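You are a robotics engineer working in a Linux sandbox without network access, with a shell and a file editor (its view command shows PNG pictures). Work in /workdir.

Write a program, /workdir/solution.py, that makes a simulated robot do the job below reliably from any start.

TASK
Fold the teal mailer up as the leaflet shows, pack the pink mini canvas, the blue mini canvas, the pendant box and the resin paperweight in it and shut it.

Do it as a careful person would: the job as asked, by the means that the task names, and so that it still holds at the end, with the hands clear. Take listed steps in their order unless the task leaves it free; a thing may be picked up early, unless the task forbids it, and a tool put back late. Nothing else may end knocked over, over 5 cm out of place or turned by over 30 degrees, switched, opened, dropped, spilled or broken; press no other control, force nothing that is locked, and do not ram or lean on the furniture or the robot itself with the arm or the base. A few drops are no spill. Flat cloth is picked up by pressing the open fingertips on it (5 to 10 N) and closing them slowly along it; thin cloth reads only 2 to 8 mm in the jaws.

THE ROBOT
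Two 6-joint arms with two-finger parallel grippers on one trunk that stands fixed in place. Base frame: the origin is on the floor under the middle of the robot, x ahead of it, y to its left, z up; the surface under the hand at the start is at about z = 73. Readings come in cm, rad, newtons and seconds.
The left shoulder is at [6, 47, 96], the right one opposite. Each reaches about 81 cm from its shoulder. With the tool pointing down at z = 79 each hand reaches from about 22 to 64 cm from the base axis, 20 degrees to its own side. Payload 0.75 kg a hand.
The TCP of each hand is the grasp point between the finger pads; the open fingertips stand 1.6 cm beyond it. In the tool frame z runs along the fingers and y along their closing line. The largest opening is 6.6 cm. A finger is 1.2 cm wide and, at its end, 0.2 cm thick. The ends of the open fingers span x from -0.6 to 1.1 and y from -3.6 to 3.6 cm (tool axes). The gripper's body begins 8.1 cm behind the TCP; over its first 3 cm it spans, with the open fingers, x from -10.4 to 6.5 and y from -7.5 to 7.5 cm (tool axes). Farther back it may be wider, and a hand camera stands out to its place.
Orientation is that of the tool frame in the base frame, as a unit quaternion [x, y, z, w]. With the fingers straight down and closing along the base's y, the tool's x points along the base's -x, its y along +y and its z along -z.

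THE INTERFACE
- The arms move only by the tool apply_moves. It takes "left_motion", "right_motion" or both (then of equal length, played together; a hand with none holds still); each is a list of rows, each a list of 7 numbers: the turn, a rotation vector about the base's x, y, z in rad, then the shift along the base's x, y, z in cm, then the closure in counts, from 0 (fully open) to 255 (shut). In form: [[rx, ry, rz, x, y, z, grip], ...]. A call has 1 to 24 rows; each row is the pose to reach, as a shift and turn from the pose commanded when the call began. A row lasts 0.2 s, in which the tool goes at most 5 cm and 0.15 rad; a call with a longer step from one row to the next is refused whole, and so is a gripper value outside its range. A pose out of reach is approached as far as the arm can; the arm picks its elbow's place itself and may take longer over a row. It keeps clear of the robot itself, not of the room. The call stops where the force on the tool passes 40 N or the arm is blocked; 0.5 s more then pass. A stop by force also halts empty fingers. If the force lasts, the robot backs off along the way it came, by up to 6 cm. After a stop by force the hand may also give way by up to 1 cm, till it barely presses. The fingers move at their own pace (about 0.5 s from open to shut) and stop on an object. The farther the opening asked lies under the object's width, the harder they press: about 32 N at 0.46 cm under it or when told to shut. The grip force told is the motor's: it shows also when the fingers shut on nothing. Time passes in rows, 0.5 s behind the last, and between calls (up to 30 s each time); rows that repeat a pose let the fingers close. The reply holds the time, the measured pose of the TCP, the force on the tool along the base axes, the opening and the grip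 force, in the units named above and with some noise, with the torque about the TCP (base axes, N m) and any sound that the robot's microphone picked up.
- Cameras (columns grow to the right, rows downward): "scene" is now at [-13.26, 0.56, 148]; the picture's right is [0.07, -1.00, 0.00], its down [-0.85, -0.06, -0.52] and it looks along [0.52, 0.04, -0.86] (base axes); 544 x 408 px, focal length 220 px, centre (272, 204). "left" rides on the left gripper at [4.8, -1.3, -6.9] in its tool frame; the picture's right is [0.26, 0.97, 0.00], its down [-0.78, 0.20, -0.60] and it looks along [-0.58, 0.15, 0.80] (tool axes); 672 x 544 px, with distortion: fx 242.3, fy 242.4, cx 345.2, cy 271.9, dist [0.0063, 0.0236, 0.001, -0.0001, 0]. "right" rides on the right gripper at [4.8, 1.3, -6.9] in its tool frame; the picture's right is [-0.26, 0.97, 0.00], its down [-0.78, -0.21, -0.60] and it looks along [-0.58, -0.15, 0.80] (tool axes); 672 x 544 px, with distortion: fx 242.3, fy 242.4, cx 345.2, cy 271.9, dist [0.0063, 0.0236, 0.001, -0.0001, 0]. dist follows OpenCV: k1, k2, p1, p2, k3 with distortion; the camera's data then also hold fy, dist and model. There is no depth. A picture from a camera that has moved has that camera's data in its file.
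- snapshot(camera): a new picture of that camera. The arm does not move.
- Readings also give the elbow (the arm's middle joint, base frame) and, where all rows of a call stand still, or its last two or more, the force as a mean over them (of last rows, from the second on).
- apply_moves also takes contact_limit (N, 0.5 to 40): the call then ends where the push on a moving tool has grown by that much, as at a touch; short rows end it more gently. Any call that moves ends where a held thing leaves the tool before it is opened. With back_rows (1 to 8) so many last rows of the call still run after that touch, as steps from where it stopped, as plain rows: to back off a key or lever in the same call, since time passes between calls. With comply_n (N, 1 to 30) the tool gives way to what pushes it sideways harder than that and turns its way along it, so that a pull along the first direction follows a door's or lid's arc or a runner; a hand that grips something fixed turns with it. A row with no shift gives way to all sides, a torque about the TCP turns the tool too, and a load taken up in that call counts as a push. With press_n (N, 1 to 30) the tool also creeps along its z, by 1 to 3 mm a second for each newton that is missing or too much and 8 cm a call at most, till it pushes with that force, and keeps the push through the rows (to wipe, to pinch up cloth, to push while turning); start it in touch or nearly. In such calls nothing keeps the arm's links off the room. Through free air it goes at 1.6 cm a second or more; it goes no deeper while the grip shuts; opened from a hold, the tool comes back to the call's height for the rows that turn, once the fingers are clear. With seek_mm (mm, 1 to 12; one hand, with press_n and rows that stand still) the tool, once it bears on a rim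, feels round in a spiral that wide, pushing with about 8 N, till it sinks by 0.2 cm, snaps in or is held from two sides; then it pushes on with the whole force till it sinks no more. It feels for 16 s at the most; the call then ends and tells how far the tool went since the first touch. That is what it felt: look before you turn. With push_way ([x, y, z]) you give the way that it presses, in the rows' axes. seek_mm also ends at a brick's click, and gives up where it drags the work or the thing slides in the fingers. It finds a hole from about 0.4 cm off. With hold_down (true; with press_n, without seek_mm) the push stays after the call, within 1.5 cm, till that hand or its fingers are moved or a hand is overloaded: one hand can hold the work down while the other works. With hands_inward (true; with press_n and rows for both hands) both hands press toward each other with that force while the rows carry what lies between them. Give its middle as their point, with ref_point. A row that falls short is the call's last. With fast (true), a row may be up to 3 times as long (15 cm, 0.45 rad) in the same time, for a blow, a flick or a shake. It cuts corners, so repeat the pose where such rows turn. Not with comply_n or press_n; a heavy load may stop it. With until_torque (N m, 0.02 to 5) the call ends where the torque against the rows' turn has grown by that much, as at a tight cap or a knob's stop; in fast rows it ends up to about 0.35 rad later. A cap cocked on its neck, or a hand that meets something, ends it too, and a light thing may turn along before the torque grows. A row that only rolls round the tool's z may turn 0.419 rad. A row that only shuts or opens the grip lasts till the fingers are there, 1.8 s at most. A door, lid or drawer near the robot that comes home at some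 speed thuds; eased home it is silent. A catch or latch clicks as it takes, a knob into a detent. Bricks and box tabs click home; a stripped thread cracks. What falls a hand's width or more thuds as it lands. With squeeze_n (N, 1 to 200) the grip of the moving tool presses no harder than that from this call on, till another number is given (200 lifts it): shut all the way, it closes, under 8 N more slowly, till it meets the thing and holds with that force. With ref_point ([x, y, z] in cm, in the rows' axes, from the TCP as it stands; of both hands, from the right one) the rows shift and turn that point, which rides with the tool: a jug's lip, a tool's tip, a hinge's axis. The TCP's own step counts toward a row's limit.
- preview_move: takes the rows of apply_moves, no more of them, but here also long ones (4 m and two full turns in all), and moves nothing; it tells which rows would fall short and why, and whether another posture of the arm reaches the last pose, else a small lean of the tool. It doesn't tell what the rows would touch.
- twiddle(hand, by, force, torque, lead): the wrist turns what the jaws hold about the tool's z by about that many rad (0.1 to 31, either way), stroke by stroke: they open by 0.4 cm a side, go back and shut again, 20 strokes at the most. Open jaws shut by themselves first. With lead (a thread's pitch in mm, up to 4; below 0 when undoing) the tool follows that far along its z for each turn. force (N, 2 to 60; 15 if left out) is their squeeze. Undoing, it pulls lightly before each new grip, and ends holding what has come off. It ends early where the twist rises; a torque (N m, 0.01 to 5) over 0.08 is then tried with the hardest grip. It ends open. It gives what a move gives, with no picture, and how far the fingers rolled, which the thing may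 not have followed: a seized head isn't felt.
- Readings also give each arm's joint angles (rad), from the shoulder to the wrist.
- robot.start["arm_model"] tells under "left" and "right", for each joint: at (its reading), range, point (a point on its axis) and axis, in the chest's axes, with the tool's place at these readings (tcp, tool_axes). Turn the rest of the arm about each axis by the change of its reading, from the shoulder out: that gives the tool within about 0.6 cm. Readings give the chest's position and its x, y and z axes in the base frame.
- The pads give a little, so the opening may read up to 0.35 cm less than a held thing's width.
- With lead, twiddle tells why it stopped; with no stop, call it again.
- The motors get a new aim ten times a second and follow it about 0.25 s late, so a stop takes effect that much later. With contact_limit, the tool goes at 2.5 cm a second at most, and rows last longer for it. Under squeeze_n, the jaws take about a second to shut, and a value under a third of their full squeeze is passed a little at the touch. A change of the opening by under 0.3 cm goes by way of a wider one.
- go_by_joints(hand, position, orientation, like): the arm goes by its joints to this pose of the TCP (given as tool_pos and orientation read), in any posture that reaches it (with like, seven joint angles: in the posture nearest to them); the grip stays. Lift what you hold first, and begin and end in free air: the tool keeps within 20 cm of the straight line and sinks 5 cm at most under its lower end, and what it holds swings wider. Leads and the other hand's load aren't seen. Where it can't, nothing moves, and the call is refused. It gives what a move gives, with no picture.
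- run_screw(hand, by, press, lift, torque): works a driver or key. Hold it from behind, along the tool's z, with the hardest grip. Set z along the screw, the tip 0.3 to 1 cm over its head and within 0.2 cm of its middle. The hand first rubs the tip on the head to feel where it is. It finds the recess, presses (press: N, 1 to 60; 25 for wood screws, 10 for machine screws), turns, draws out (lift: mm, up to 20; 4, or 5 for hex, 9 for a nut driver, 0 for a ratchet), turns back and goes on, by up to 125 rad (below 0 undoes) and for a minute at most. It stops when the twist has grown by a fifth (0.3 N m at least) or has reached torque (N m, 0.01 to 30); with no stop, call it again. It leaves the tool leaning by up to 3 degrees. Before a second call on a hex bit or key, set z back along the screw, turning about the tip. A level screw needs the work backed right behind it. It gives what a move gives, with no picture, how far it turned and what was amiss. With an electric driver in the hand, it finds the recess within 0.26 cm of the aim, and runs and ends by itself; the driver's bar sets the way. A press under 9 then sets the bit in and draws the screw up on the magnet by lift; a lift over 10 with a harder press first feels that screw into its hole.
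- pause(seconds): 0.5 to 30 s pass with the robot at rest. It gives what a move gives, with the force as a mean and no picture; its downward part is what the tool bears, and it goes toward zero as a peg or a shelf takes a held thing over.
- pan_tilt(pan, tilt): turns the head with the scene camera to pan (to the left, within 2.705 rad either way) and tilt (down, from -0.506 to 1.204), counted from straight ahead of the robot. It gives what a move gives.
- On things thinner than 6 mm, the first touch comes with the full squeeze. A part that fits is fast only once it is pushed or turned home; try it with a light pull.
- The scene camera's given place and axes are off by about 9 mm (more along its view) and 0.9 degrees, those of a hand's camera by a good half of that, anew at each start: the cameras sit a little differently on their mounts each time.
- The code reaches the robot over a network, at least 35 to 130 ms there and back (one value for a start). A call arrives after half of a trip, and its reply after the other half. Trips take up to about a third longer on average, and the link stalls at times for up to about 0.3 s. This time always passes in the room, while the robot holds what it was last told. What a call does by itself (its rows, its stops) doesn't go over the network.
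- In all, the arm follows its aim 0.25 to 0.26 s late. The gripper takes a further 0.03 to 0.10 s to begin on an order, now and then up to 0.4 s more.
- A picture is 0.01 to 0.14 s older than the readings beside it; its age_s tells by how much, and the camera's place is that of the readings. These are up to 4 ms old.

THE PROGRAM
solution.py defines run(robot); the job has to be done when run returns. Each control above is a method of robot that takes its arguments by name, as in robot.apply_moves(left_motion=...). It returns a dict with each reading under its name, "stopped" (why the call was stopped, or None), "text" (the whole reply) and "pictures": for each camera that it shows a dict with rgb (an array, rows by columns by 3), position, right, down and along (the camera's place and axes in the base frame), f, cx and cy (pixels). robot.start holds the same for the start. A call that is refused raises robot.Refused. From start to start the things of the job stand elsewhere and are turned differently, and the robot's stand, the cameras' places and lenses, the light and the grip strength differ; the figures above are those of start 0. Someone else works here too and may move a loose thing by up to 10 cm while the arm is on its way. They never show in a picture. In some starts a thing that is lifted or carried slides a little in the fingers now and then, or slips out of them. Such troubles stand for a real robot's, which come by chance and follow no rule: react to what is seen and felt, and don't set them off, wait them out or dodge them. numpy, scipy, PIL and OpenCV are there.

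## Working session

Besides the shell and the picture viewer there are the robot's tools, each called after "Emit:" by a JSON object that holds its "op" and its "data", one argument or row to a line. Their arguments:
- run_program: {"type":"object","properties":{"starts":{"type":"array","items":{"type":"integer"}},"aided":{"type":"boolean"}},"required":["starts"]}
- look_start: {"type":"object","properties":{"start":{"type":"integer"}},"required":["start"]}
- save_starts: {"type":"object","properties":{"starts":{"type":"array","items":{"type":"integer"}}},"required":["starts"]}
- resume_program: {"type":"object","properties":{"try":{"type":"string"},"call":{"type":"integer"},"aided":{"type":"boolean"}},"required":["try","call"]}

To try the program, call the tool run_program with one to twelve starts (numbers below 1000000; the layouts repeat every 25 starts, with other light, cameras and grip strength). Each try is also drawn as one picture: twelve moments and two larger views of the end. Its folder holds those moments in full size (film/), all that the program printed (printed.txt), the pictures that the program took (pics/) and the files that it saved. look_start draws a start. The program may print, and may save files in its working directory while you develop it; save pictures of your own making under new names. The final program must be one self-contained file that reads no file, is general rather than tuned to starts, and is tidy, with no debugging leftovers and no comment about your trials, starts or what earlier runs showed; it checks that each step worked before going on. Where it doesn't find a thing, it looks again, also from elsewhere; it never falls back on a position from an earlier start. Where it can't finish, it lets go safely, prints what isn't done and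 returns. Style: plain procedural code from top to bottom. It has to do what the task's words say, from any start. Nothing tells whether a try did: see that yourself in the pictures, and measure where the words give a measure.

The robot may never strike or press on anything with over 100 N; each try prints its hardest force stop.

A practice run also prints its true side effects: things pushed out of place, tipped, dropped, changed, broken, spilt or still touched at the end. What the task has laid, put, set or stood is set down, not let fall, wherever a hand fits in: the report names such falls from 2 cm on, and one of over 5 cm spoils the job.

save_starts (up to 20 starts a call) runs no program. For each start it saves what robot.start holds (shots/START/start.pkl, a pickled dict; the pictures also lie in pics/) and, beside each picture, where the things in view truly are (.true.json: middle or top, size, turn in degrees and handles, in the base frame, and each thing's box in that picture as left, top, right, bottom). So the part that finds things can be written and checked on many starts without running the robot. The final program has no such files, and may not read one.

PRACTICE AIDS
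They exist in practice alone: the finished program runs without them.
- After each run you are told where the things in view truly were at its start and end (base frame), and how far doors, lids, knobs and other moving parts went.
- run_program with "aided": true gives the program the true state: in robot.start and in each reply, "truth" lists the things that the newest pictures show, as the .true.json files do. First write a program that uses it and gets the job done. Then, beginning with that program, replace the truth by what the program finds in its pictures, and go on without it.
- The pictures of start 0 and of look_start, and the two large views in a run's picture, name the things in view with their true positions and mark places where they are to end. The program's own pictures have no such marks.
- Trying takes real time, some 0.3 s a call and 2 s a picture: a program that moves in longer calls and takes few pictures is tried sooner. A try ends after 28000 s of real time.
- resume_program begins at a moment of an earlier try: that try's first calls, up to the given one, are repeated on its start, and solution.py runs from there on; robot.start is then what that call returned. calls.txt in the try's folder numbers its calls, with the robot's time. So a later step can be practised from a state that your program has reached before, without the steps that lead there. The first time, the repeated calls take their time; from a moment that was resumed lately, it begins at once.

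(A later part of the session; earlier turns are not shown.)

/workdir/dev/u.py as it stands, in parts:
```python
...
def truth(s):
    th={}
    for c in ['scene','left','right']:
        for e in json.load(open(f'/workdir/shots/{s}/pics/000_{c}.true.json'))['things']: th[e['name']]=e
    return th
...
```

```bash
cd /workdir; cd dev; cat mk.sh last.sh; cat p_head.py p_model.py
```

```text
#!/bin/bash
cd /workdir/dev; cat p_head.py p_model.py p_finger.py p_arm.py p_move.py dbg.py "$@" > ../solution.py; python3 -m py_compile ../solution.py; date
#!/bin/bash
cd /workdir; date; d=$(ls -d runs/* | tail -1); echo $d; head -${1:-0} $d/printed.txt
import cv2
import numpy as np
from scipy.spatial.transform import Rotation as Rot

HANDS = ('left', 'right')
UP = np.array([0.0, 0.0, 1.0])
S = {}


def unit(v):
    return np.array(v, float) / np.linalg.norm(v)


def turn_about(axis, degrees):
    return cv2.Rodrigues(unit(axis) * np.radians(degrees))[0]


def frame(along, closing):
    """A tool orientation with the fingers along one direction, closing as nearly as can be along another."""
    z = unit(along)
    y = unit(closing - z * (np.array(closing) @ z))
    return np.c_[np.cross(y, z), y, z]


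def flat_pose(x, y, yaw):
    return pose(turn_about(UP, yaw), [x, y, TABLE])


def yaw_of(T):
    return np.degrees(np.arctan2(T[1, 0], T[0, 0]))


# ---------------------------------------------------------------- the mailer's shape
# Mailer frame: origin under the middle of the floor panel, x along the long side, y toward the lid.
CARD = 0.28
TABLE = 73.0


def mirrored(half):
    return half + [(-x, y) for x, y in reversed(half)]


def make_panels():
    """name -> (parent, point on the crease, axis of the fold, outline in the flat blank)"""
    panels = {
        'floor': (None, None, None, mirrored([(9.82, -5.9), (9.82, 5.9)])),
        'front': ('floor', (0, -5.9), (-1, 0), mirrored([(0.4, -10.62), (0.9, -11.05), (1.08, -11.62), (9.5, -11.62), (9.5, -5.9)])),
        'back': ('floor', (0, 5.9), (1, 0), mirrored([(9.5, 5.9), (9.5, 11.7)])),
        'lid': ('back', (0, 11.7), (1, 0), mirrored([(8.67, 11.7), (8.67, 23.15)])),
        'tuck': ('lid', (0, 23.15), (1, 0), mirrored([(8.2, 23.15), (8.2, 26.1), (7.95, 27.05), (7.25, 27.85), (6.1, 28.25)])),
    }
    ear = [(9.5, 6.15), (14.5, 6.15), (14.88, 6.53), (14.88, 9.8), (12.45, 11.18), (9.5, 11.4)]
    for s, side in ((-1, 'L'), (1, 'R')):
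        for name, parent, x0, outline in (
                ('fear', 'front', 9.5, [(x, -y) for x, y in ear]),
                ('bear', 'back', 9.5, ear),
                ('outer', 'floor', 9.82, [(9.82, -5.9), (15.64, -5.9), (15.64, 5.9), (9.82, 5.9)]),
                ('top', 'outer' + side, 15.64, [(15.64, -5.58), (16.32, -5.58), (16.32, 5.58), (15.64, 5.58)]),
                ('inner', 'top' + side, 16.32, [(16.32, -5.55), (21.75, -5.35), (21.75, 5.35), (16.32, 5.55)]),
                ('wing', 'lid', 8.67, [(8.67, 11.85), (9.8, 12.12), (11.0, 12.9), (12.2, 14.35), (13.55, 16.8), (13.55, 20.7), (8.67, 22.42)])):
            panels[name + side] = (parent, (s * x0, 0), (0, -s), [(s * x, y) for x, y in outline])
    return panels


PANELS = make_panels()
NAMES = list(PANELS)
SLOTS = [[(sx * x, sy * y) for x, y in ((8.89, 1.86), (9.35, 1.86), (9.35, 4.29), (8.89, 4.29))] for sx in (-1, 1) for sy in (-1, 1)]


def make_chart():
    """A raster of the flat blank (20 cells a cm) that holds each panel's number, and points along all panel edges."""
    chart = np.full((900, 960), -1, np.int8)
    rim = []
    for k, name in enumerate(NAMES):
        for hole, outline in enumerate([PANELS[name][3]] + (SLOTS if name == 'floor' else [])):
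            poly = np.array(outline, float)
            cv2.fillPoly(chart, [np.round((poly + (24, 14)) * 320).astype(np.int32)], -1 if hole else k, shift=4)
            ahead = np.roll(poly, -1, 0)
            turn = np.sign(np.sum(poly[:, 0] * ahead[:, 1] - poly[:, 1] * ahead[:, 0])) * (-1 if hole else 1)
            for a, b in zip(poly, ahead):
                length = np.linalg.norm(b - a)
                along = (b - a) / length
                count = int(length / 0.4)
                rim += [(k, *(a + (b - a) * (i + 0.5) / count), *along, turn) for i in range(count)]
    return chart, np.array(rim)


CHART, RIM = make_chart()


def fold(angles):
    """Each panel's turn and shift in the mailer frame, for crease angles in degrees."""
    turns, shifts = {'floor': np.eye(3)}, {'floor': np.array([0, 0, CARD / 2])}
    for name in NAMES[1:]:
        parent, point, axis, _ = PANELS[name]
        turn = cv2.Rodrigues(np.array([*axis, 0.0]) * np.radians(angles.get(name, 0.0)))[0]
        point = np.array([*point, 0.0])
        turns[name] = turns[parent] @ turn
        shifts[name] = shifts[parent] + turns[parent] @ (point - turn @ point)
    return np.array([turns[n] for n in NAMES]), np.array([shifts[n] for n in NAMES])


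def on_panel(angles, name, x, y, up=0.0):
    """Where the blank's point (x, y) lies in the mailer frame."""
    turns, shifts = fold(angles)
    k = NAMES.index(name)
    return turns[k] @ [x, y, up] + shifts[k]


def cast(shape, eye, rays):
    """The panel that each ray meets first (-1 for none)."""
    first, nearest = np.full(len(rays), -1), np.full(len(rays), np.inf)
    for k, (turn, shift) in enumerate(zip(*shape)):
        o, d = (eye - shift) @ turn, rays @ turn
        t = (np.sign(o[2]) * CARD / 2 - o[2]) / np.where(np.abs(d[:, 2]) < 1e-9, 1e-9, d[:, 2])
        col = np.clip((o[0] + t * d[:, 0] + 24) * 20 + 0.5, 0, 959).astype(int)
        row = np.clip((o[1] + t * d[:, 1] + 14) * 20 + 0.5, 0, 899).astype(int)
        hit = (CHART[row, col] == k) & (t > 0) & (t < nearest)
        first[hit], nearest[hit] = k, t[hit]
    return first


# ---------------------------------------------------------------- cameras
# A pose is a 4 x 4 matrix; a camera's columns are the picture's right, its down, its view and its place.
def pose(turn, place):
    T = np.eye(4)
    T[:3, :3], T[:3, 3] = turn, place
    return T


def nudge(v):
    return pose(cv2.Rodrigues(np.array(v[:3], float))[0], v[3:6])


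def camera_of(pic):
    u, _, vt = np.linalg.svd(np.array([pic['right'], pic['down'], pic['along']], float).T)
    return pose(u @ vt, pic['position'])


def distort(pic, x, y):
    k1, k2, p1, p2, k3 = pic.get('dist', (0, 0, 0, 0, 0))
    r = np.minimum(x * x + y * y, 6.0)
    g = 1 + r * (k1 + r * (k2 + r * k3))
    return x * g + 2 * p1 * x * y + p2 * (r + 2 * x * x), y * g + p1 * (r + 2 * y * y) + 2 * p2 * x * y


def project(pic, cam, points):
    c = (np.asarray(points, float) - cam[:3, 3]) @ cam[:3, :3]
    z = np.maximum(c[..., 2], 1e-2)
    x, y = distort(pic, c[..., 0] / z, c[..., 1] / z)
    return np.stack([pic['f'] * x + pic['cx'], pic.get('fy', pic['f']) * y + pic['cy']], -1)


def rays_of(pic, cam, pixels):
    x0, y0 = (pixels[:, 0] - pic['cx']) / pic['f'], (pixels[:, 1] - pic['cy']) / pic.get('fy', pic['f'])
    x0, y0 = np.clip(x0, -2.2, 2.2), np.clip(y0, -2.2, 2.2)
    x, y = x0, y0
    for _ in range(12):
        xd, yd = distort(pic, x, y)
        x, y = x + 0.55 * (x0 - xd), y + 0.55 * (y0 - yd)
    return np.c_[x, y, np.ones_like(x)] @ cam[:3, :3].T


def sample(image, pixels):
    pixels = np.clip(pixels, -1e4, 1e4).astype(np.float32)
    return cv2.remap(image, pixels[..., 0], pixels[..., 1], cv2.INTER_LINEAR, borderMode=cv2.BORDER_REPLICATE)


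def in_picture(pic, pixels, margin):
    h, w = pic['rgb'].shape[:2]
    return (pixels[..., 0] > margin) & (pixels[..., 0] < w - 1 - margin) & (pixels[..., 1] > margin) & (pixels[..., 1] < h - 1 - margin)


def channels(pic):
    """Adds to a picture how teal and how bright each pixel is, with the table's colour taken as white."""
    if 'teal' not in pic:
        rgb = cv2.GaussianBlur(pic['rgb'].astype(np.float32), (0, 0), 0.7)
        flat = rgb[::4, ::4].reshape(-1, 3)
        pale = flat[flat.min(1) > 0.6 * flat.max(1)]
        pale = pale[pale.sum(1) >= np.percentile(pale.sum(1), 75)] if len(pale) > 50 else flat
        pic['white'] = rgb / np.maximum(np.median(pale, 0), 60).astype(np.float32)
        pic['teal'] = (pic['white'][..., 1] + pic['white'][..., 2]) / 2 - pic['white'][..., 0]
        pic['light'] = pic['white'].mean(2)
        pic['is_teal'] = (pic['teal'] > 0.05) & (pic['teal'] > 0.35 * pic['light'])
    return pic


# ---------------------------------------------------------------- fitting the mailer to a picture
def rim_points(shape, eye, rim):
    """Points on the panels' edges, on the face that the eye sees, and the edges' directions."""
    k = rim[:, 0].astype(int)
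    turns, shifts = shape[0][k], shape[1][k]
    face = np.sign(np.einsum('ij,ij->i', eye - shifts, turns[:, :, 2]))
    points = np.einsum('ijk,ik->ij', turns, np.c_[rim[:, 1:3], face * CARD / 2]) + shifts
    return points, np.einsum('ijk,ik->ij', turns[:, :, :2], rim[:, 3:5]), face


def outline_in(pic, cam, angles):
    """The edge points that lie on the mailer's outline in this picture, with their pixels and outward normals."""
    shape = fold(angles)
    points, along, face = rim_points(shape, cam[:3, 3], RIM)
    uv = project(pic, cam, points)
    step = project(pic, cam, points + 0.05 * along) - uv
    scale = np.linalg.norm(step, axis=1) + 1e-9
    normal = np.c_[-step[:, 1], step[:, 0]] / scale[:, None] * (face * RIM[:, 5])[:, None]
    keep = in_picture(pic, uv, 6) & ((points - cam[:3, 3]) @ cam[:3, 2] > 1) & (scale > 0.03)
    for off, want in ((-1.5, RIM[:, 0]), (2.0, -1), (4.0, -1)):
        keep &= cast(shape, cam[:3, 3], rays_of(pic, cam, uv + off * normal)) == want
    return RIM[keep], uv[keep], normal[keep]


def find_edges(pic, uv, normal, reach):
    """Along each normal, the nearest step from teal to something pale. Gives its offset and whether there is one."""
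    offs = np.arange(-reach - 7, reach + 8.0)
    line = uv[:, None] + offs[None, :, None] * normal[:, None]
    teal, light = sample(pic['teal'], line), sample(pic['light'], line)
    inside = sample(pic['is_teal'].astype(np.float32), line) > 0.5
    drop = np.zeros_like(teal)
    drop[:, 1:-1] = teal[:, :-2] - teal[:, 2:]
    mid = np.arange(7, len(offs) - 7)
    pale = np.max([light[:, mid + i] - np.maximum(teal[:, mid + i], 0) for i in (2, 4, 7)], 0)
    good = ((drop[:, mid] >= drop[:, mid - 1]) & (drop[:, mid] > drop[:, mid + 1]) & (drop[:, mid] > 0.2 * teal[:, mid - 3])
            & inside[:, mid - 3] & (teal[:, mid + 3] < 0.45 * teal[:, mid - 3]) & (pale > 0.33) & in_picture(pic, line[:, mid], 3))
    best = mid[np.argmin(np.where(good, np.abs(offs[mid]), 1e3), 1)]
    rows = np.arange(len(uv))
    a, b, c = (drop[rows, best + i] for i in (-1, 0, 1))
    return offs[best] + np.clip(0.5 * (a - c) / np.minimum(a - 2 * b + c, -1e-6), -0.5, 0.5), good.any(1)


def fit_view(pic, cam, angles, loose, slack, reaches=(24, 14, 8, 5, 3, 3)):
    """Moves the camera (given in the mailer frame) and the loose creases till the outline matches the picture.
    loose: crease -> doubt in degrees; slack: 6 doubts of the mailer's pose, in rad and cm.
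    Gives the camera, the angles and how many outline points matched, of how many."""
    channels(pic)
    free = list(loose)
    doubt = np.r_[slack, [loose[n] for n in free]]

    def state(v):
        w = v * doubt
        return nudge(w) @ cam, {**angles, **{n: angles.get(n, 0.0) + d for n, d in zip(free, w[6:])}}

    v, matched, total = np.zeros(len(doubt)), 0, 0
    for reach in reaches:
        rim, uv, normal = outline_in(pic, *state(v))
        if len(rim) < 8:
            return cam, angles, 0, len(rim)
        off, found = find_edges(pic, uv, normal, reach)
        total = len(rim)
        rim, goal, normal = rim[found], (uv + off[:, None] * normal)[found], normal[found]
        if len(rim) < 8:
            return cam, angles, 0, total

        def miss(u):
            c, a = state(u)
            return np.sum((project(pic, c, rim_points(fold(a), c[:3, 3], rim)[0]) - goal) * normal, 1)

        for _ in range(3):
            e = miss(v)
            J = np.array([(miss(v + 1e-3 * d) - e) / 1e-3 for d in np.eye(len(v))]).T
            width = max(0.7, reach / 4)
            w = 0.3 / width ** 2 / (1 + (e / width) ** 2)
            v = v - np.linalg.solve(J.T @ (J * w[:, None]) + np.eye(len(v)), J.T @ (w * e) + v)
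        matched = int(np.sum(np.abs(miss(v)) < 1.3))
    return (*state(v), matched, total)
```

```bash
cd /workdir/dev; cat p_see.py p_finger.py p_arm.py p_move.py
```

```text
# ---------------------------------------------------------------- finding the mailer
def silhouette_miss(pic, cam, angles):
    """How many of a grid of pixels gainsay this shape of the mailer."""
    if 'grid' not in channels(pic):
        h, w = pic['teal'].shape
        step = 2 if w < 600 else 6
        v, u = np.mgrid[2:h:step, 2:w:step].reshape(2, -1)
        pale = (pic['light'] > 0.4) & ~pic['is_teal']
        pic['grid'] = rays_of(pic, np.eye(4), np.c_[u, v].astype(float)), pic['is_teal'][v, u], pale[v, u]
    rays, teal, pale = pic['grid']
    hit = cast(fold(angles), cam[:3, 3], rays @ cam[:3, :3].T) >= 0
    return int(np.sum(hit & pale) + np.sum(~hit & teal))


def search_mailer(pic, angles, xs, ys, yaws):
    """The poses on a grid at which the mailer covers most teal in a picture of the scene camera, best first."""
    cam, shape = camera_of(channels(pic)), fold(angles)
    score = cv2.GaussianBlur(pic['is_teal'] - 1.0 * ((pic['light'] > 0.4) & ~pic['is_teal']), (0, 0), 1.2).astype(np.float32)
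    row, col = np.mgrid[8:900:32, 12:960:32].reshape(2, -1)
    k = CHART[row, col]
    flat = np.c_[col / 20 - 24, row / 20 - 14, 0 * row][k >= 0]
    points = np.einsum('ijk,ik->ij', shape[0][k[k >= 0]], flat) + shape[1][k[k >= 0]]
    places = np.array([(x, y, TABLE) for x in xs for y in ys])
    found = []
    for yaw in yaws:
        total = sample(score, project(pic, cam, places[:, None] + points @ turn_about(UP, yaw).T)).mean(1)
        found.append((total.max(), flat_pose(*places[total.argmax(), :2], yaw)))
    return [T for _, T in sorted(found, key=lambda f: -f[0])]


def level(T):
    return flat_pose(T[0, 3], T[1, 3], yaw_of(T))


def mailer_in_scene(pic, angles, near=None):
    """The mailer's pose in a picture of the scene camera, or None."""
    if near is None:
        grid = np.arange(20, 64, 1.5), np.arange(-14, 60, 1.5), np.arange(-180, 180, 6)
    else:
        span = np.arange(-15, 15.1, 1.25)
        grid = near[0, 3] + span, near[1, 3] + span, yaw_of(near) + np.arange(-60, 61, 6)
    fits = []
    for T in search_mailer(pic, angles, *grid)[:4]:
        cam, _, matched, total = fit_view(pic, np.linalg.inv(T) @ camera_of(pic), angles, {}, [0.004, 0.004, 0.1, 2, 2, 0.6], (6, 4, 3, 3))
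        fits.append((matched, total, level(camera_of(pic) @ np.linalg.inv(cam))))
    matched, total, T = max(fits, key=lambda f: f[0])
    return T if matched > 0.3 * total and matched > 40 else None


def fit_hand_view(pic, cam, angles, loose, wide):
    """Fits the mailer to a hand camera's picture, and tries other angles for the loose creases."""
    slack = [0.02 * wide, 0.02 * wide, 0.05 * wide, 1.2 * wide, 1.2 * wide, 0.5 * wide]
    reaches = (40, 28, 18, 12, 8, 5, 3, 3) if wide > 1 else (20, 12, 8, 5, 3, 3)
    best = fit_view(pic, cam, angles, {n: min(d, 8) for n, d in loose.items()}, slack, reaches)
    tried = dict(best[1])
    for name, doubt in loose.items():
        if doubt > 8:
            options = [a for a in angles.get(name, 0.0) + np.arange(-doubt, doubt + 1, 6.0) if a > -6] + [tried[name]]
            tried[name] = min(options, key=lambda a: silhouette_miss(pic, best[0], {**tried, name: a}))
    if tried != best[1]:
        other = fit_view(pic, best[0], tried, {n: min(d, 8) for n, d in loose.items()}, slack, reaches[-5:])
        best = min(best, other, key=lambda f: silhouette_miss(pic, f[0], f[1]))
    return best
# ---------------------------------------------------------------- where the hand camera sits on the hand
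# Two straight edges of a shut finger in the tool frame (a point at the tip, and the slopes dx/dz and dy/dz) and the tip's own edge.
FINGER = [0.844, 0.195, 1.64, -0.208, -0.416, -0.127, -0.007, 0.35, -0.095]


def finger_edges(opening, shape=FINGER):
    """Short pieces (start, end) along the fingers' outlines, each with a point inside the finger."""
    x1, y1, z1, dx1, dy1, x0, y0, dx0, dy0 = shape
    pieces = []
    for s in (-1, 1):
        def at(x, y, z):
            return [x, s * (opening / 2 + y), z]
        for d in np.linspace(0.35, 4.0, 16):
            inside = at(0.25, 0.1 * d, z1 - d)
            pieces.append([at(x1 - dx1 * e, y1 - dy1 * e, z1 - e) for e in (d, d + 0.1)] + [inside])
            pieces.append([at(x0 - dx0 * e, y0 - dy0 * e, z1 - e) for e in (d, d + 0.1)] + [inside])
        for f in np.linspace(0.25, 0.7, 8):
            pieces.append([at(x0 + (x1 - x0) * e, 0.0, z1) for e in (f, f + 0.05)] + [at(0.25, 0.2, z1 - 1)])
    return np.array(pieces)


def finger_steps(pic, mount, pieces, reach):
    """Where the dark fingers end along the normals of the pieces: pixels, normals, and whether it is clear there."""
    a, b, inside = project(pic, mount, pieces).transpose(1, 0, 2)
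    normal = (b - a)[:, ::-1] * (1, -1) / np.linalg.norm(b - a, axis=1)[:, None]
    normal *= np.sign(np.sum(normal * (a - inside), 1))[:, None]
    offs = np.arange(-reach - 3, reach + 4.0)
    top = sample(channels(pic)['white'].max(2), a[:, None] + offs[None, :, None] * normal[:, None])
    mid = np.arange(3, len(offs) - 3)
    rise = np.zeros_like(top)
    rise[:, 1:-1] = top[:, 2:] - top[:, :-2]
    good = ((rise[:, mid] >= rise[:, mid - 1]) & (rise[:, mid] > rise[:, mid + 1]) & (top[:, mid - 3] < 0.33)
            & (top[:, mid + 3] > 1.7 * top[:, mid - 3]) & (top[:, mid + 3] > 0.33) & (rise[:, mid] > 0.06))
    best = mid[np.argmin(np.where(good, np.abs(offs[mid]), 1e3), 1)]
    p, q, r = (rise[np.arange(len(a)), best + i] for i in (-1, 0, 1))
    off = offs[best] + np.clip(0.5 * (p - r) / np.minimum(p - 2 * q + r, -1e-6), -0.5, 0.5)
    return a + off[:, None] * normal, normal, good.any(1)


def fit_mount(pic, mount, opening):
    """The camera's true pose in the tool frame, from the open fingers' outlines; and the share of them that matched."""
    pieces = finger_edges(opening)
    doubt = np.array([0.01, 0.01, 0.01, 0.4, 0.4, 0.4])
    v = np.zeros(6)
    for reach in (45, 30, 20, 12, 6, 4, 3):
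        goal, normal, found = finger_steps(pic, mount @ nudge(v * doubt), pieces, reach)

        def miss(u):
            return np.sum((project(pic, mount @ nudge(u * doubt), pieces[:, 0]) - goal) * normal, 1)[found]

        for _ in range(4):
            e = miss(v)
            J = np.array([(miss(v + 1e-3 * d) - e) / 1e-3 for d in np.eye(6)]).T
            width = max(0.6, reach / 4)
            w = 0.5 / width ** 2 / (1 + (e / width) ** 2)
            v = v - np.linalg.solve(J.T @ (J * w[:, None]) + np.eye(6), J.T @ (w * e) + v)
    return mount @ nudge(v * doubt), np.sum(np.abs(miss(v)) < 1.2) / len(pieces)


def nominal_mount(hand):
    s = 1 if hand == 'left' else -1
    along, right = np.array([-0.577, 0.153 * s, 0.802]), np.array([0.256 * s, 0.967, 0.0])
    return camera_of({'right': right, 'down': np.cross(along, right), 'along': along, 'position': [4.8, -1.28 * s, -6.93]})
# ---------------------------------------------------------------- the arm's geometry
JOINTS = [0, 1, 3, 4, 5, 6]


def arm_chain(model, chest):
    """Joint readings, points, axes and limits, and the tool's pose at these readings, in the base frame."""
    u, _, vt = np.linalg.svd(np.array(model['tool_axes'], float).T)
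    axes = np.array(model['axis'], float)[JOINTS]
    return {'at': np.array(model['at'])[JOINTS], 'points': np.array(model['point'])[JOINTS] + chest,
            'axes': axes / np.linalg.norm(axes, axis=1)[:, None], 'range': np.array(model['range'])[JOINTS],
            'tool': pose(u @ vt, np.array(model['tcp']) + chest)}


def forward(chain, q):
    """The tool's pose at the joint angles q, and the joints' axes and points."""
    T, axes, points = np.eye(4), [], []
    for axis, point, angle in zip(chain['axes'], chain['points'], q - chain['at']):
        axes.append(T[:3, :3] @ axis)
        points.append(T[:3, :3] @ point + T[:3, 3])
        turn = cv2.Rodrigues(axis * angle)[0]
        T = T @ pose(turn, point - turn @ point)
    return T @ chain['tool'], np.array(axes), np.array(points)


def jacobian(T, axes, points):
    return np.r_[axes.T, np.cross(axes, T[:3, 3] - points).T]


def gap(goal, T):
    """The turn and the shift that take T to the goal."""
    return np.r_[Rot.from_matrix(goal[:3, :3] @ T[:3, :3].T).as_rotvec(), goal[:3, 3] - T[:3, 3]]


def inverse(chain, goal, q):
    """Joint angles near q for a pose, and by how many cm they miss it."""
    weight = np.array([20, 20, 20, 1, 1, 1.0])
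    for _ in range(40):
        T, axes, points = forward(chain, q)
        e, J = gap(goal, T) * weight, jacobian(T, axes, points) * weight[:, None]
        if np.linalg.norm(e) < 2e-3:
            break
        dq = np.linalg.solve(J.T @ J + 0.3 * np.eye(6), J.T @ e)
        q = np.clip(q + dq / max(1, np.abs(dq).max() / 0.3), chain['range'][:, 0], chain['range'][:, 1])
    return q, np.linalg.norm(e)
# ---------------------------------------------------------------- moving the hands
def counts(opening):
    return int(np.clip(round(255 * (1 - opening / 6.6)), 0, 255))


def note(reply):
    if 'left_tool_pos' in reply:
        S['now'] = reply
    return reply


def read_pose(hand):
    return pose(Rot.from_quat(S['now'][hand + '_orientation']).as_matrix(), S['now'][hand + '_tool_pos'])


def true_pose(hand):
    """The reading, corrected by what the hand's camera has shown."""
    T = read_pose(hand)
    return pose(T[:3, :3] @ S['twist'][hand], T[:3, 3] + S['shift'][hand])


def joints(hand):
    return np.array(S['now'][hand + '_joint angles'])[JOINTS]


def as_read(hand, T):
    """What the readings say when the tool truly is at T."""
    return pose(T[:3, :3] @ S['twist'][hand].T, T[:3, 3] - S['shift'][hand])


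def between(T, goal, step, turn):
    g = gap(goal, T)
    n = int(max(np.linalg.norm(g[3:]) / step, np.linalg.norm(g[:3]) / turn)) + 1
    return [pose(cv2.Rodrigues(g[:3] * i / n)[0] @ T[:3, :3], T[:3, 3] + g[3:] * i / n) for i in range(1, n + 1)]


def rebase(hand):
    """Takes the hand's present miss as an error to be made up, not as a load."""
    S['aim'][hand] = inverse(S['chain'][hand], read_pose(hand), joints(hand))[0]


def commands_through(hand, way, step, turn):
    """The poses to command, a row apart, for a way of (pose, grip) points. Each joint is led by its dead band."""
    chain, q, lead, band = S['chain'][hand], S['aim'][hand], S['lead'][hand], S['band'][hand]
    T = forward(chain, q)[0]
    last = forward(chain, q + lead)[0]
    out = [(last, S['grip'][hand])]
    for goal, grip in way:
        S['grip'][hand] = S['grip'][hand] if grip is None else grip
        for T in between(T, as_read(hand, goal), step, turn):
            ahead = inverse(chain, T, q)[0]
            q, lead = ahead, np.clip(lead + 12 * (ahead - q), -band, band)
            out += [(C, S['grip'][hand]) for C in between(out[-1][0], forward(chain, q + lead)[0], 4.8, 0.145)]
    S['aim'][hand], S['lead'][hand] = q, lead
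    return out


def play(ways, step=3.5, turn=0.125, touching=False, **options):
    """Takes one or both hands through their ways. A hand that is touching keeps its aim, so it presses but does not wind up."""
    plans = {hand: commands_through(hand, way, step, turn) for hand, way in ways.items()}
    count = max(len(plan) for plan in plans.values())
    plans = {hand: plan + plan[-1:] * (count - len(plan)) for hand, plan in plans.items()}
    for i in range(0, count - 1, 24):
        motions = {hand + '_motion': [[*map(float, gap(C, plan[i][0])), grip] for C, grip in plan[i + 1:i + 25]] for hand, plan in plans.items()}
        reply = note(S['robot'].apply_moves(**motions, **options))
        if reply['stopped']:
            break
    for hand in plans:
        if reply['stopped']:
            S['lead'][hand] = np.zeros(6)
        if reply['stopped'] or not touching:
            rebase(hand)
    return not reply['stopped']


def move(hand, *goals, grip=None, **options):
    return play({hand: [(goal, grip) for goal in goals]}, **options)


def aim_of(hand):
    T = forward(S['chain'][hand], S['aim'][hand])[0]
    return pose(T[:3, :3] @ S['twist'][hand], T[:3, 3] + S['shift'][hand])


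def settle(hand, goal, near=0.2, tries=2):
    """Corrects the hand's pose in free air till it is near the goal."""
    for _ in range(tries):
        g = gap(goal, true_pose(hand))
        if np.linalg.norm(g[3:]) < near and np.linalg.norm(g[:3]) < 0.12 * near:
            break
        move(hand, goal)
    return np.linalg.norm(gap(goal, true_pose(hand))[3:])


def shifted(T, by):
    return pose(T[:3, :3], T[:3, 3] + by)


def tip_of(finger=0, opening=6.6):
    """A fingertip in the tool frame: finger is -1 or 1 for one of them, 0 for the middle between them."""
    return np.array([0.36, finger * opening / 2, 1.64])


def at(point, turn, tip):
    """The tool's pose that puts the tip at a point, both point and turn being given in the mailer frame."""
    return S['mailer'] @ pose(turn, np.array(point, float) - turn @ tip)


def where(hand, tip):
    """The tip's place in the mailer frame."""
    return (np.linalg.inv(S['mailer']) @ true_pose(hand) @ [*tip, 1])[:3]


def snapshot(camera):
    return note(S['robot'].snapshot(camera=camera))['pictures'][camera]


def begin(robot):
    S.update(robot=robot, now=robot.start, grip={h: 0 for h in HANDS}, twist={h: np.eye(3) for h in HANDS},
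             shift={h: np.zeros(3) for h in HANDS}, angles={}, mount={})
    S['chain'] = {h: arm_chain(robot.start['arm_model'][h], np.array(robot.start['chest position'])) for h in HANDS}
    S.update(aim={}, lead={h: np.zeros(6) for h in HANDS}, band={h: np.radians([0.15, 1.15, 0.4, 0.2, 0.35, 0.15]) for h in HANDS})
    for hand in HANDS:
        rebase(hand)
        S['mount'][hand] = fit_mount(robot.start['pictures'][hand], nominal_mount(hand), robot.start[hand + '_grip_width'])[0]
```

```bash
cd /workdir/dev; cat dbg.py e9.py v.py u.py
```

```text
import pickle
np.set_printoptions(precision=2,suppress=True,linewidth=200)
TR={}
_note=note
def note(r):
    for e in r.get('truth',[]): TR[e['name']]=e
    if 'truth' in r: S['truth']=r['truth']
    return _note(r)
SHORT={'front wall':'front','back wall':'back','lid':'lid','tuck flap':'tuck'}
for _s,_S in (('left','L'),('right','R')):
    for _a,_b in (('front ear','fear'),('back ear','bear'),('outer wall','outer'),('wall top','top'),('inner wall','inner'),('lid wing','wing')): SHORT[_s+' '+_a]=_b+_S
def tangles(cur=True):
    return {SHORT[e['name'][12:]]:e['now'] for e in (S.get('truth',[]) if cur else TR.values()) if 'now' in e}
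def angs():
    m=TR.get('teal mailer'); s='' if m is None else f"{m['centre']} y{m['yaw']:.0f} t{m['tilt']} "
    return s+' '.join(f"{n}={a:.0f}" for n,a in sorted(tangles().items()) if abs(a)>=0.5)
def extra(r):
    return [l[:90] for l in r['text'].split('\n') if not any(l.startswith(k) for k in ('t:','left_','right_','chest','head','left joints','right joints','stops so'))]
def show(tag,h,tip=None):
    r=S['now']; tip=tip_of() if tip is None else tip
    print(f"{tag} {h[0]} {where(h,tip)} F{np.array(r[h+'_ft_force']).round(0)} w{r[h+'_grip_width']:.1f}/{r[h+'_grip_force']:.0f} | {angs()}",*extra(r))
def true_mailer():
    m=TR['teal mailer']; S['mailer']=flat_pose(*m['centre'][:2],m['yaw'])
def calib(h,wide=True):
    """hand errors from a picture, with the mailer's true pose"""
    pic=snapshot(h); true_mailer(); S['angles'].update(tangles()); M=S['mailer']
    c,a,n,tot=fit_view(pic,np.linalg.inv(M)@true_pose(h)@S['mount'][h],S['angles'],{},[.07,.07,.07,2.5,2.5,1.5] if wide else [.02,.02,.02,.7,.7,.5],(40,30,20,12,8,5,3,3) if wide else (16,8,5,3,3))
    T=M@c@np.linalg.inv(S['mount'][h]); R=read_pose(h)
    if n>40: S['twist'][h]=R[:3,:3].T@T[:3,:3]; S['shift'][h]=T[:3,3]-R[:3,3]
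    if n<0.5*tot: print('calib',h,n,tot,np.degrees(Rot.from_matrix(S['twist'][h]).as_rotvec()),S['shift'][h])
def sd(a): return np.sin(np.radians(a))
def cd(a): return np.cos(np.radians(a))
def strain(hand,poses):
    q=joints(hand); ch=S['chain'][hand]; T=forward(ch,q)[0]; worst=0
    for G in poses:
        for T in between(T,as_read(hand,G),8,0.3):
            q,e=inverse(ch,T,q); worst=max(worst,e+0.1*abs(q[5])/3)
    return worst
def layout():
    import glob,json
    c=TR['teal mailer']['centre']
    L={13:(39.2,25.2),14:(38.6,31.0),15:(35.4,25.6),23:(41.3,35.7),24:(38.6,20.1),11:(41.8,14.4),21:(37.3,27.9),4:(34.7,27.6),5:(42.1,25.4),19:(38.8,29.2)}
    return min(L,key=lambda k:np.hypot(L[k][0]-c[0],L[k][1]-c[1]))
def rolled(u,s,r):
    u=np.array(u,float); return frame(-UP*cd(r)+u*sd(r), s*(u*cd(r)+UP*sd(r)))
LOG=[]
class Spy:
    def __init__(s,r): s.r=r; s.start=r.start; s.Refused=r.Refused
    def __getattr__(s,n): return getattr(s.r,n)
    def apply_moves(s,**k):
        o=s.r.apply_moves(**k); LOG.append((k,{a:b for a,b in o.items() if a!='pictures'})); return o
def dump(robot): pickle.dump(({a:b for a,b in robot.start.items() if a!='pictures'},LOG),open('log.pkl','wb'))
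def resume(robot,s):
    st=pickle.load(open(f'/workdir/shots/{s}/start.pkl','rb'))
    now=robot.start; robot=Spy(robot); robot.start=st; begin(robot); note(now); rebase('left'); rebase('right')
    for h in HANDS: S['grip'][h]=counts(now[h+'_grip_width'])
    return robot
DOWN=[0,0,-1]
def pinchfold(crease,u,depth,sq,pr,bias=-1.7,turn=0.1,lead=1,top=42):
    h='left'; u=np.array(u,float); crease=np.array(crease,float); true_mailer(); print('== sq',sq,'pr',pr,'bias',bias,'turn',turn,'lead',lead)
    pa=crease-u*(6.6-depth-0.3)
    s=min((1,-1),key=lambda s:strain(h,[at(pa+UP*5,rolled(u,s,r),tip_of(-s)) for r in (0,45,-45)]))
    A=tip_of(-s)
    move(h,at(pa+UP*4,rolled(u,s,bias),A),grip=0); calib(h)
    g=at(pa+UP*1.2,rolled(u,s,bias),A); move(h,g); settle(h,g,0.12)
    move(h,at(pa+UP*0.3,rolled(u,s,bias),A),step=1)
    P=dict(press_n=pr,push_way=DOWN,touching=True)
    move(h,*[aim_of(h)]*5,**P); show('press',h,A)
    move(h,aim_of(h),aim_of(h),grip=counts(5.0),squeeze_n=sq,**P); show('squeeze',h,A)
    w=S['now'][h+'_grip_width']; A=tip_of(-s,w); p0=(np.linalg.inv(S['mailer'])@aim_of(h)@[*A,1])[:3]
    band=S['band'][h]; l0=S['lead'][h]
    if not lead: S['band'][h]=band*1e-3; S['lead'][h]=l0*0
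    for r in (10,20,30,top):
        move(h,at(p0,rolled(u,s,r),A),turn=turn,**P); show(f'roll{r}',h,A)
    S['band'][h]=band; S['lead'][h]=l0
    move(h,shifted(aim_of(h),UP*1),grip=0,touching=True,squeeze_n=200); rebase(h)
    move(h,shifted(aim_of(h),UP*6)); show('up',h,A)
    return s
def bendto(crease,u,name,tops):
    h='left'; u=np.array(u,float); crease=np.array(crease,float); C=tip_of()
    true_mailer()
    def P(a,r=3.2,dz=0): return at(crease+UP*(0.14+dz)+r*(u*cd(a)+UP*sd(a)),rolled(u,s,a-90),C)
    s=min((1,-1),key=lambda s:strain(h,[at(crease+UP*5,rolled(u,s,r),tip_of(-s)) for r in (-45,45)]))
    for top in tops:
        a=TR['teal mailer '+name]['now']; true_mailer()
        if a<38:
            R=rolled(u,s,-58); B=tip_of(s)
            move(h,at(crease+u*8+UP*3,R,B),grip=0); calib(h); move(h,at(crease+u*6.5+UP*0.5,R,B)); settle(h,at(crease+u*6.5+UP*0.5,R,B))
            move(h,at(crease+u*2.6+UP*0.5,R,B),step=1.5); show('under',h,B)
            play({h:[(at(crease+u*(2.6-0.3*f)+UP*(0.5+2.0*f),rolled(u,s,-58+13*f),tip_of(s,6.6*(1-f))),int(255*f)) for f in np.linspace(0.1,1,8)]},touching=True,squeeze_n=200); a=45
        else:
            move(h,P(a,9),grip=0); calib(h); move(h,P(a,3.2)); settle(h,P(a,3.2))
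        move(h,P(a,3.2),P(a,3.2),grip=255,squeeze_n=200,touching=True); show('grab',h)
        move(h,*[P(x,3.2,0) for x in np.linspace(a,top,8)],touching=True,turn=0.08); show(f'bent{top}',h)
        move(h,*[P(x,3.2,0) for x in np.linspace(top,top-15,3)],touching=True,turn=0.08); show(f'back15',h)
        move(h,aim_of(h),aim_of(h),grip=0,touching=True); show('open',h)
        move(h,P(top-25,3.5),P(top-25,9)); show('away',h); note(S['robot'].pause(seconds=10)); print(angs())
def run(robot):
    robot=Spy(robot); begin(robot); note(robot.start); true_mailer(); h='left'
    move(h,at([-4,-9,10],frame(-UP,[0,1,0]),tip_of())); calib(h); ok=0
    for a in ((12,20,-2.5,0.12,1),(14,20,-2.5,0.12,1),(14,20,-2.5,0.12,1)):
        pinchfold([-4,-5.9,0],[0,-1,0],5.72,*a); dump(robot)
        if TR['teal mailer front wall']['now']>14: break
    else: return
    bendto([-4,-5.9,0],[0,-1,0],'front wall',(90,110,135)); dump(robot)
from u import *
exec(open('/workdir/dev/p_head.py').read())
exec(open('/workdir/dev/p_model.py').read())
exec(open('/workdir/dev/p_see.py').read())
def draw(pic,cam,ang,sc=1.0,allp=False):
    im=cv2.resize(pic['rgb'],None,fx=sc,fy=sc,interpolation=cv2.INTER_CUBIC)
    rim,uv,n=outline_in(pic,cam,ang); off,f=find_edges(channels(pic),uv,n,3)
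    if allp:
        sh=fold(ang); P,al,face=rim_points(sh,cam[:3,3],RIM)
        for u in project(pic,cam,P): 
            if abs(u).max()<2000: cv2.circle(im,tuple(((u+.5)*sc).astype(int)),1,(80,80,255),-1)
    for u,o,ok in zip(uv,off,f): cv2.circle(im,tuple(((u+.5)*sc).astype(int)),1,(255,255,0) if ok and abs(o)<1.3 else (255,0,0),-1)
    return im
def mpose(c,yaw): return pose(Rot.from_euler('z',yaw,degrees=True).as_matrix(),[c[0],c[1],73.0])
def tile(ims,cols,f='/workdir/dev/m.png'):
    w=max(i.shape[1] for i in ims);h=max(i.shape[0] for i in ims); W=np.zeros((h*((len(ims)+cols-1)//cols),w*cols,3),np.uint8)
    for k,i in enumerate(ims): W[k//cols*h:k//cols*h+i.shape[0],k%cols*w:k%cols*w+i.shape[1]]=i
    Image.fromarray(W).save(f)
exec(open('/workdir/dev/p_finger.py').read())
exec(open('/workdir/dev/p_arm.py').read())
def scat(x,y,c=None,title='',size=(320,300),line=False):
    im=np.full((size[1],size[0],3),255,np.uint8); x=np.array(x,float); y=np.array(y,float)
    def rng(a): lo,hi=min(a.min(),0),max(a.max(),0); m=(hi-lo)*.08+1e-6; return lo-m,hi+m
    (x0,x1),(y0,y1)=rng(x),rng(y); P=lambda a,b:(int((a-x0)/(x1-x0)*size[0]),int((y1-b)/(y1-y0)*size[1]))
    cv2.line(im,P(x0,0),P(x1,0),(160,160,160)); cv2.line(im,P(0,y0),P(0,y1),(160,160,160))
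    for i in range(len(x)):
        col={-1:(0,0,255),0:(0,160,0),1:(255,0,0)}[0 if c is None else int(c[i])]; cv2.circle(im,P(x[i],y[i]),2,col,-1)
        if line and i: cv2.line(im,P(x[i-1],y[i-1]),P(x[i],y[i]),(200,200,200))
    cv2.putText(im,f'{title} x[{x.min():.2f},{x.max():.2f}] y[{y.min():.2f},{y.max():.2f}]',(2,12),0,0.42,(0,0,0)); im[:,-1]=0; im[-1]=0
    return im
import json,pickle,numpy as np,cv2,glob
from PIL import Image
from scipy.spatial.transform import Rotation as Rot
np.set_printoptions(precision=2,suppress=True,linewidth=200)
def load(f):
    f=f.replace('.png','')
    p=json.load(open(f+'.json')); p={k:(np.array(v,float) if isinstance(v,list) else v) for k,v in p.items()}
    p['rgb']=np.array(Image.open(f+'.png').convert('RGB')); return p
def truth(s):
    th={}
    for c in ['scene','left','right']:
        for e in json.load(open(f'/workdir/shots/{s}/pics/000_{c}.true.json'))['things']: th[e['name']]=e
    return th
def proj(p,X):
    R=np.array([p['right'],p['down'],p['along']]); c=(np.asarray(X,float)-p['position'])@R.T
    z=np.maximum(c[...,2],1e-3); x=c[...,0]/z; y=c[...,1]/z
    if 'dist' in p:
        k1,k2,p1,p2,k3=p['dist']; r=np.minimum(x*x+y*y,9); g=1+k1*r+k2*r*r+k3*r**3
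        x,y=x*g+2*p1*x*y+p2*(r+2*x*x),y*g+p1*(r+2*y*y)+2*p2*x*y
    return np.stack([p['f']*x+p['cx'],p.get('fy',p['f'])*y+p['cy']],-1)
def rect(p,x0,x1,y0,y1,res,z=73.0):
    xs=np.arange(x1,x0,-1/res); ys=np.arange(y1,y0,-1/res)
    X,Y=np.meshgrid(xs,ys,indexing='ij'); uv=proj(p,np.stack([X,Y,0*X+z],-1)).astype(np.float32)
    return cv2.remap(p['rgb'],uv[...,0],uv[...,1],cv2.INTER_LINEAR)
```

View /workdir/start0/pics/000_scene.png

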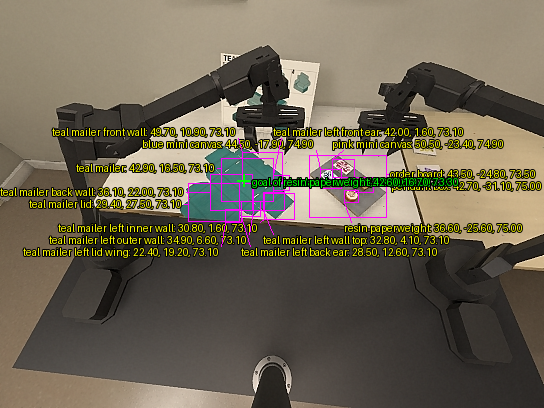

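```bash
cd /workdir; ls; ls runs/012*; ls runs/012/* | head -40; nproc; python3 - <<'E'
import sys; sys.path.insert(0,'/workdir/dev')
from u import *
for s in range(25):
    t=truth(s); m=t['teal mailer']; b=[v for k,v in t.items() if 'board' in k]
    print(s,m['centre'][:2],round(m['yaw']),b[0]['centre'][:2] if b else None, round(b[0]['yaw']) if b else None,[ (k[:8],v.get('centre',v.get('top'))) for k,v in t.items() if 'leaflet' in k or 'card' in k])
print(truth(3).keys())
E
```

```text
__pycache__
dev
pics
runs
shots
solution.py
start0
calls.txt
film
film.png
log.pkl
pics
printed.txt
solution.py
2
0 [42.9, 16.5] 51 [43.5, -24.8] 134 []
1 [39.3, 13.7] -19 [52.7, -20.3] 75 []
2 [39.8, 1.2] 47 [41.8, -26.5] -48 []
3 [48.0, 30.6] -29 [52.6, -9.5] -37 []
4 [34.7, 27.6] -129 [33.3, -17.4] -165 []
5 [42.1, 25.4] -74 [50.2, -14.5] 93 []
6 [44.5, 20.7] -18 [40.8, -24.5] 122 []
7 [31.9, 33.9] -112 None None []
8 [54.8, 25.1] 64 None None []
9 [46.4, 37.0] 45 [45.7, -10.7] -47 []
10 [32.7, 32.3] -107 None None []
11 [41.8, 14.4] -1 [41.0, -25.7] 165 []
12 [50.0, 30.6] 2 None None []
13 [39.2, 25.2] -83 [55.6, -23.3] 55 []
14 [38.6, 31.0] -27 [33.8, -2.6] -19 []
15 [35.4, 25.6] -113 [39.5, -7.9] 34 []
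16 [30.8, 34.1] -142 [50.4, -2.0] -95 []
17 [39.9, 16.3] -72 [50.4, -21.7] -166 []
18 [46.7, 24.7] 126 [43.6, -17.7] 25 []
19 [38.8, 29.2] -122 None None []
20 [26.7, 26.3] -113 None None []
21 [37.3, 27.9] -140 [36.8, -16.2] -101 []
22 [34.6, 42.4] -135 None None []
23 [41.3, 35.7] -69 None None []
24 [38.6, 20.1] -56 [46.8, -22.3] -42 []
dict_keys(['teal mailer', 'pink mini canvas', 'teal mailer inside', 'blue mini canvas', 'pendant box', 'resin paperweight', 'order board', 'teal mailer left front ear', 'teal mailer front wall', 'teal mailer left outer wall', 'teal mailer left wall top', 'teal mailer left inner wall', 'teal mailer right front ear', 'teal mailer left back ear', 'teal mailer back wall', 'teal mailer right outer wall'])ls: cannot access 'runs/012/*': No such file or directory
```

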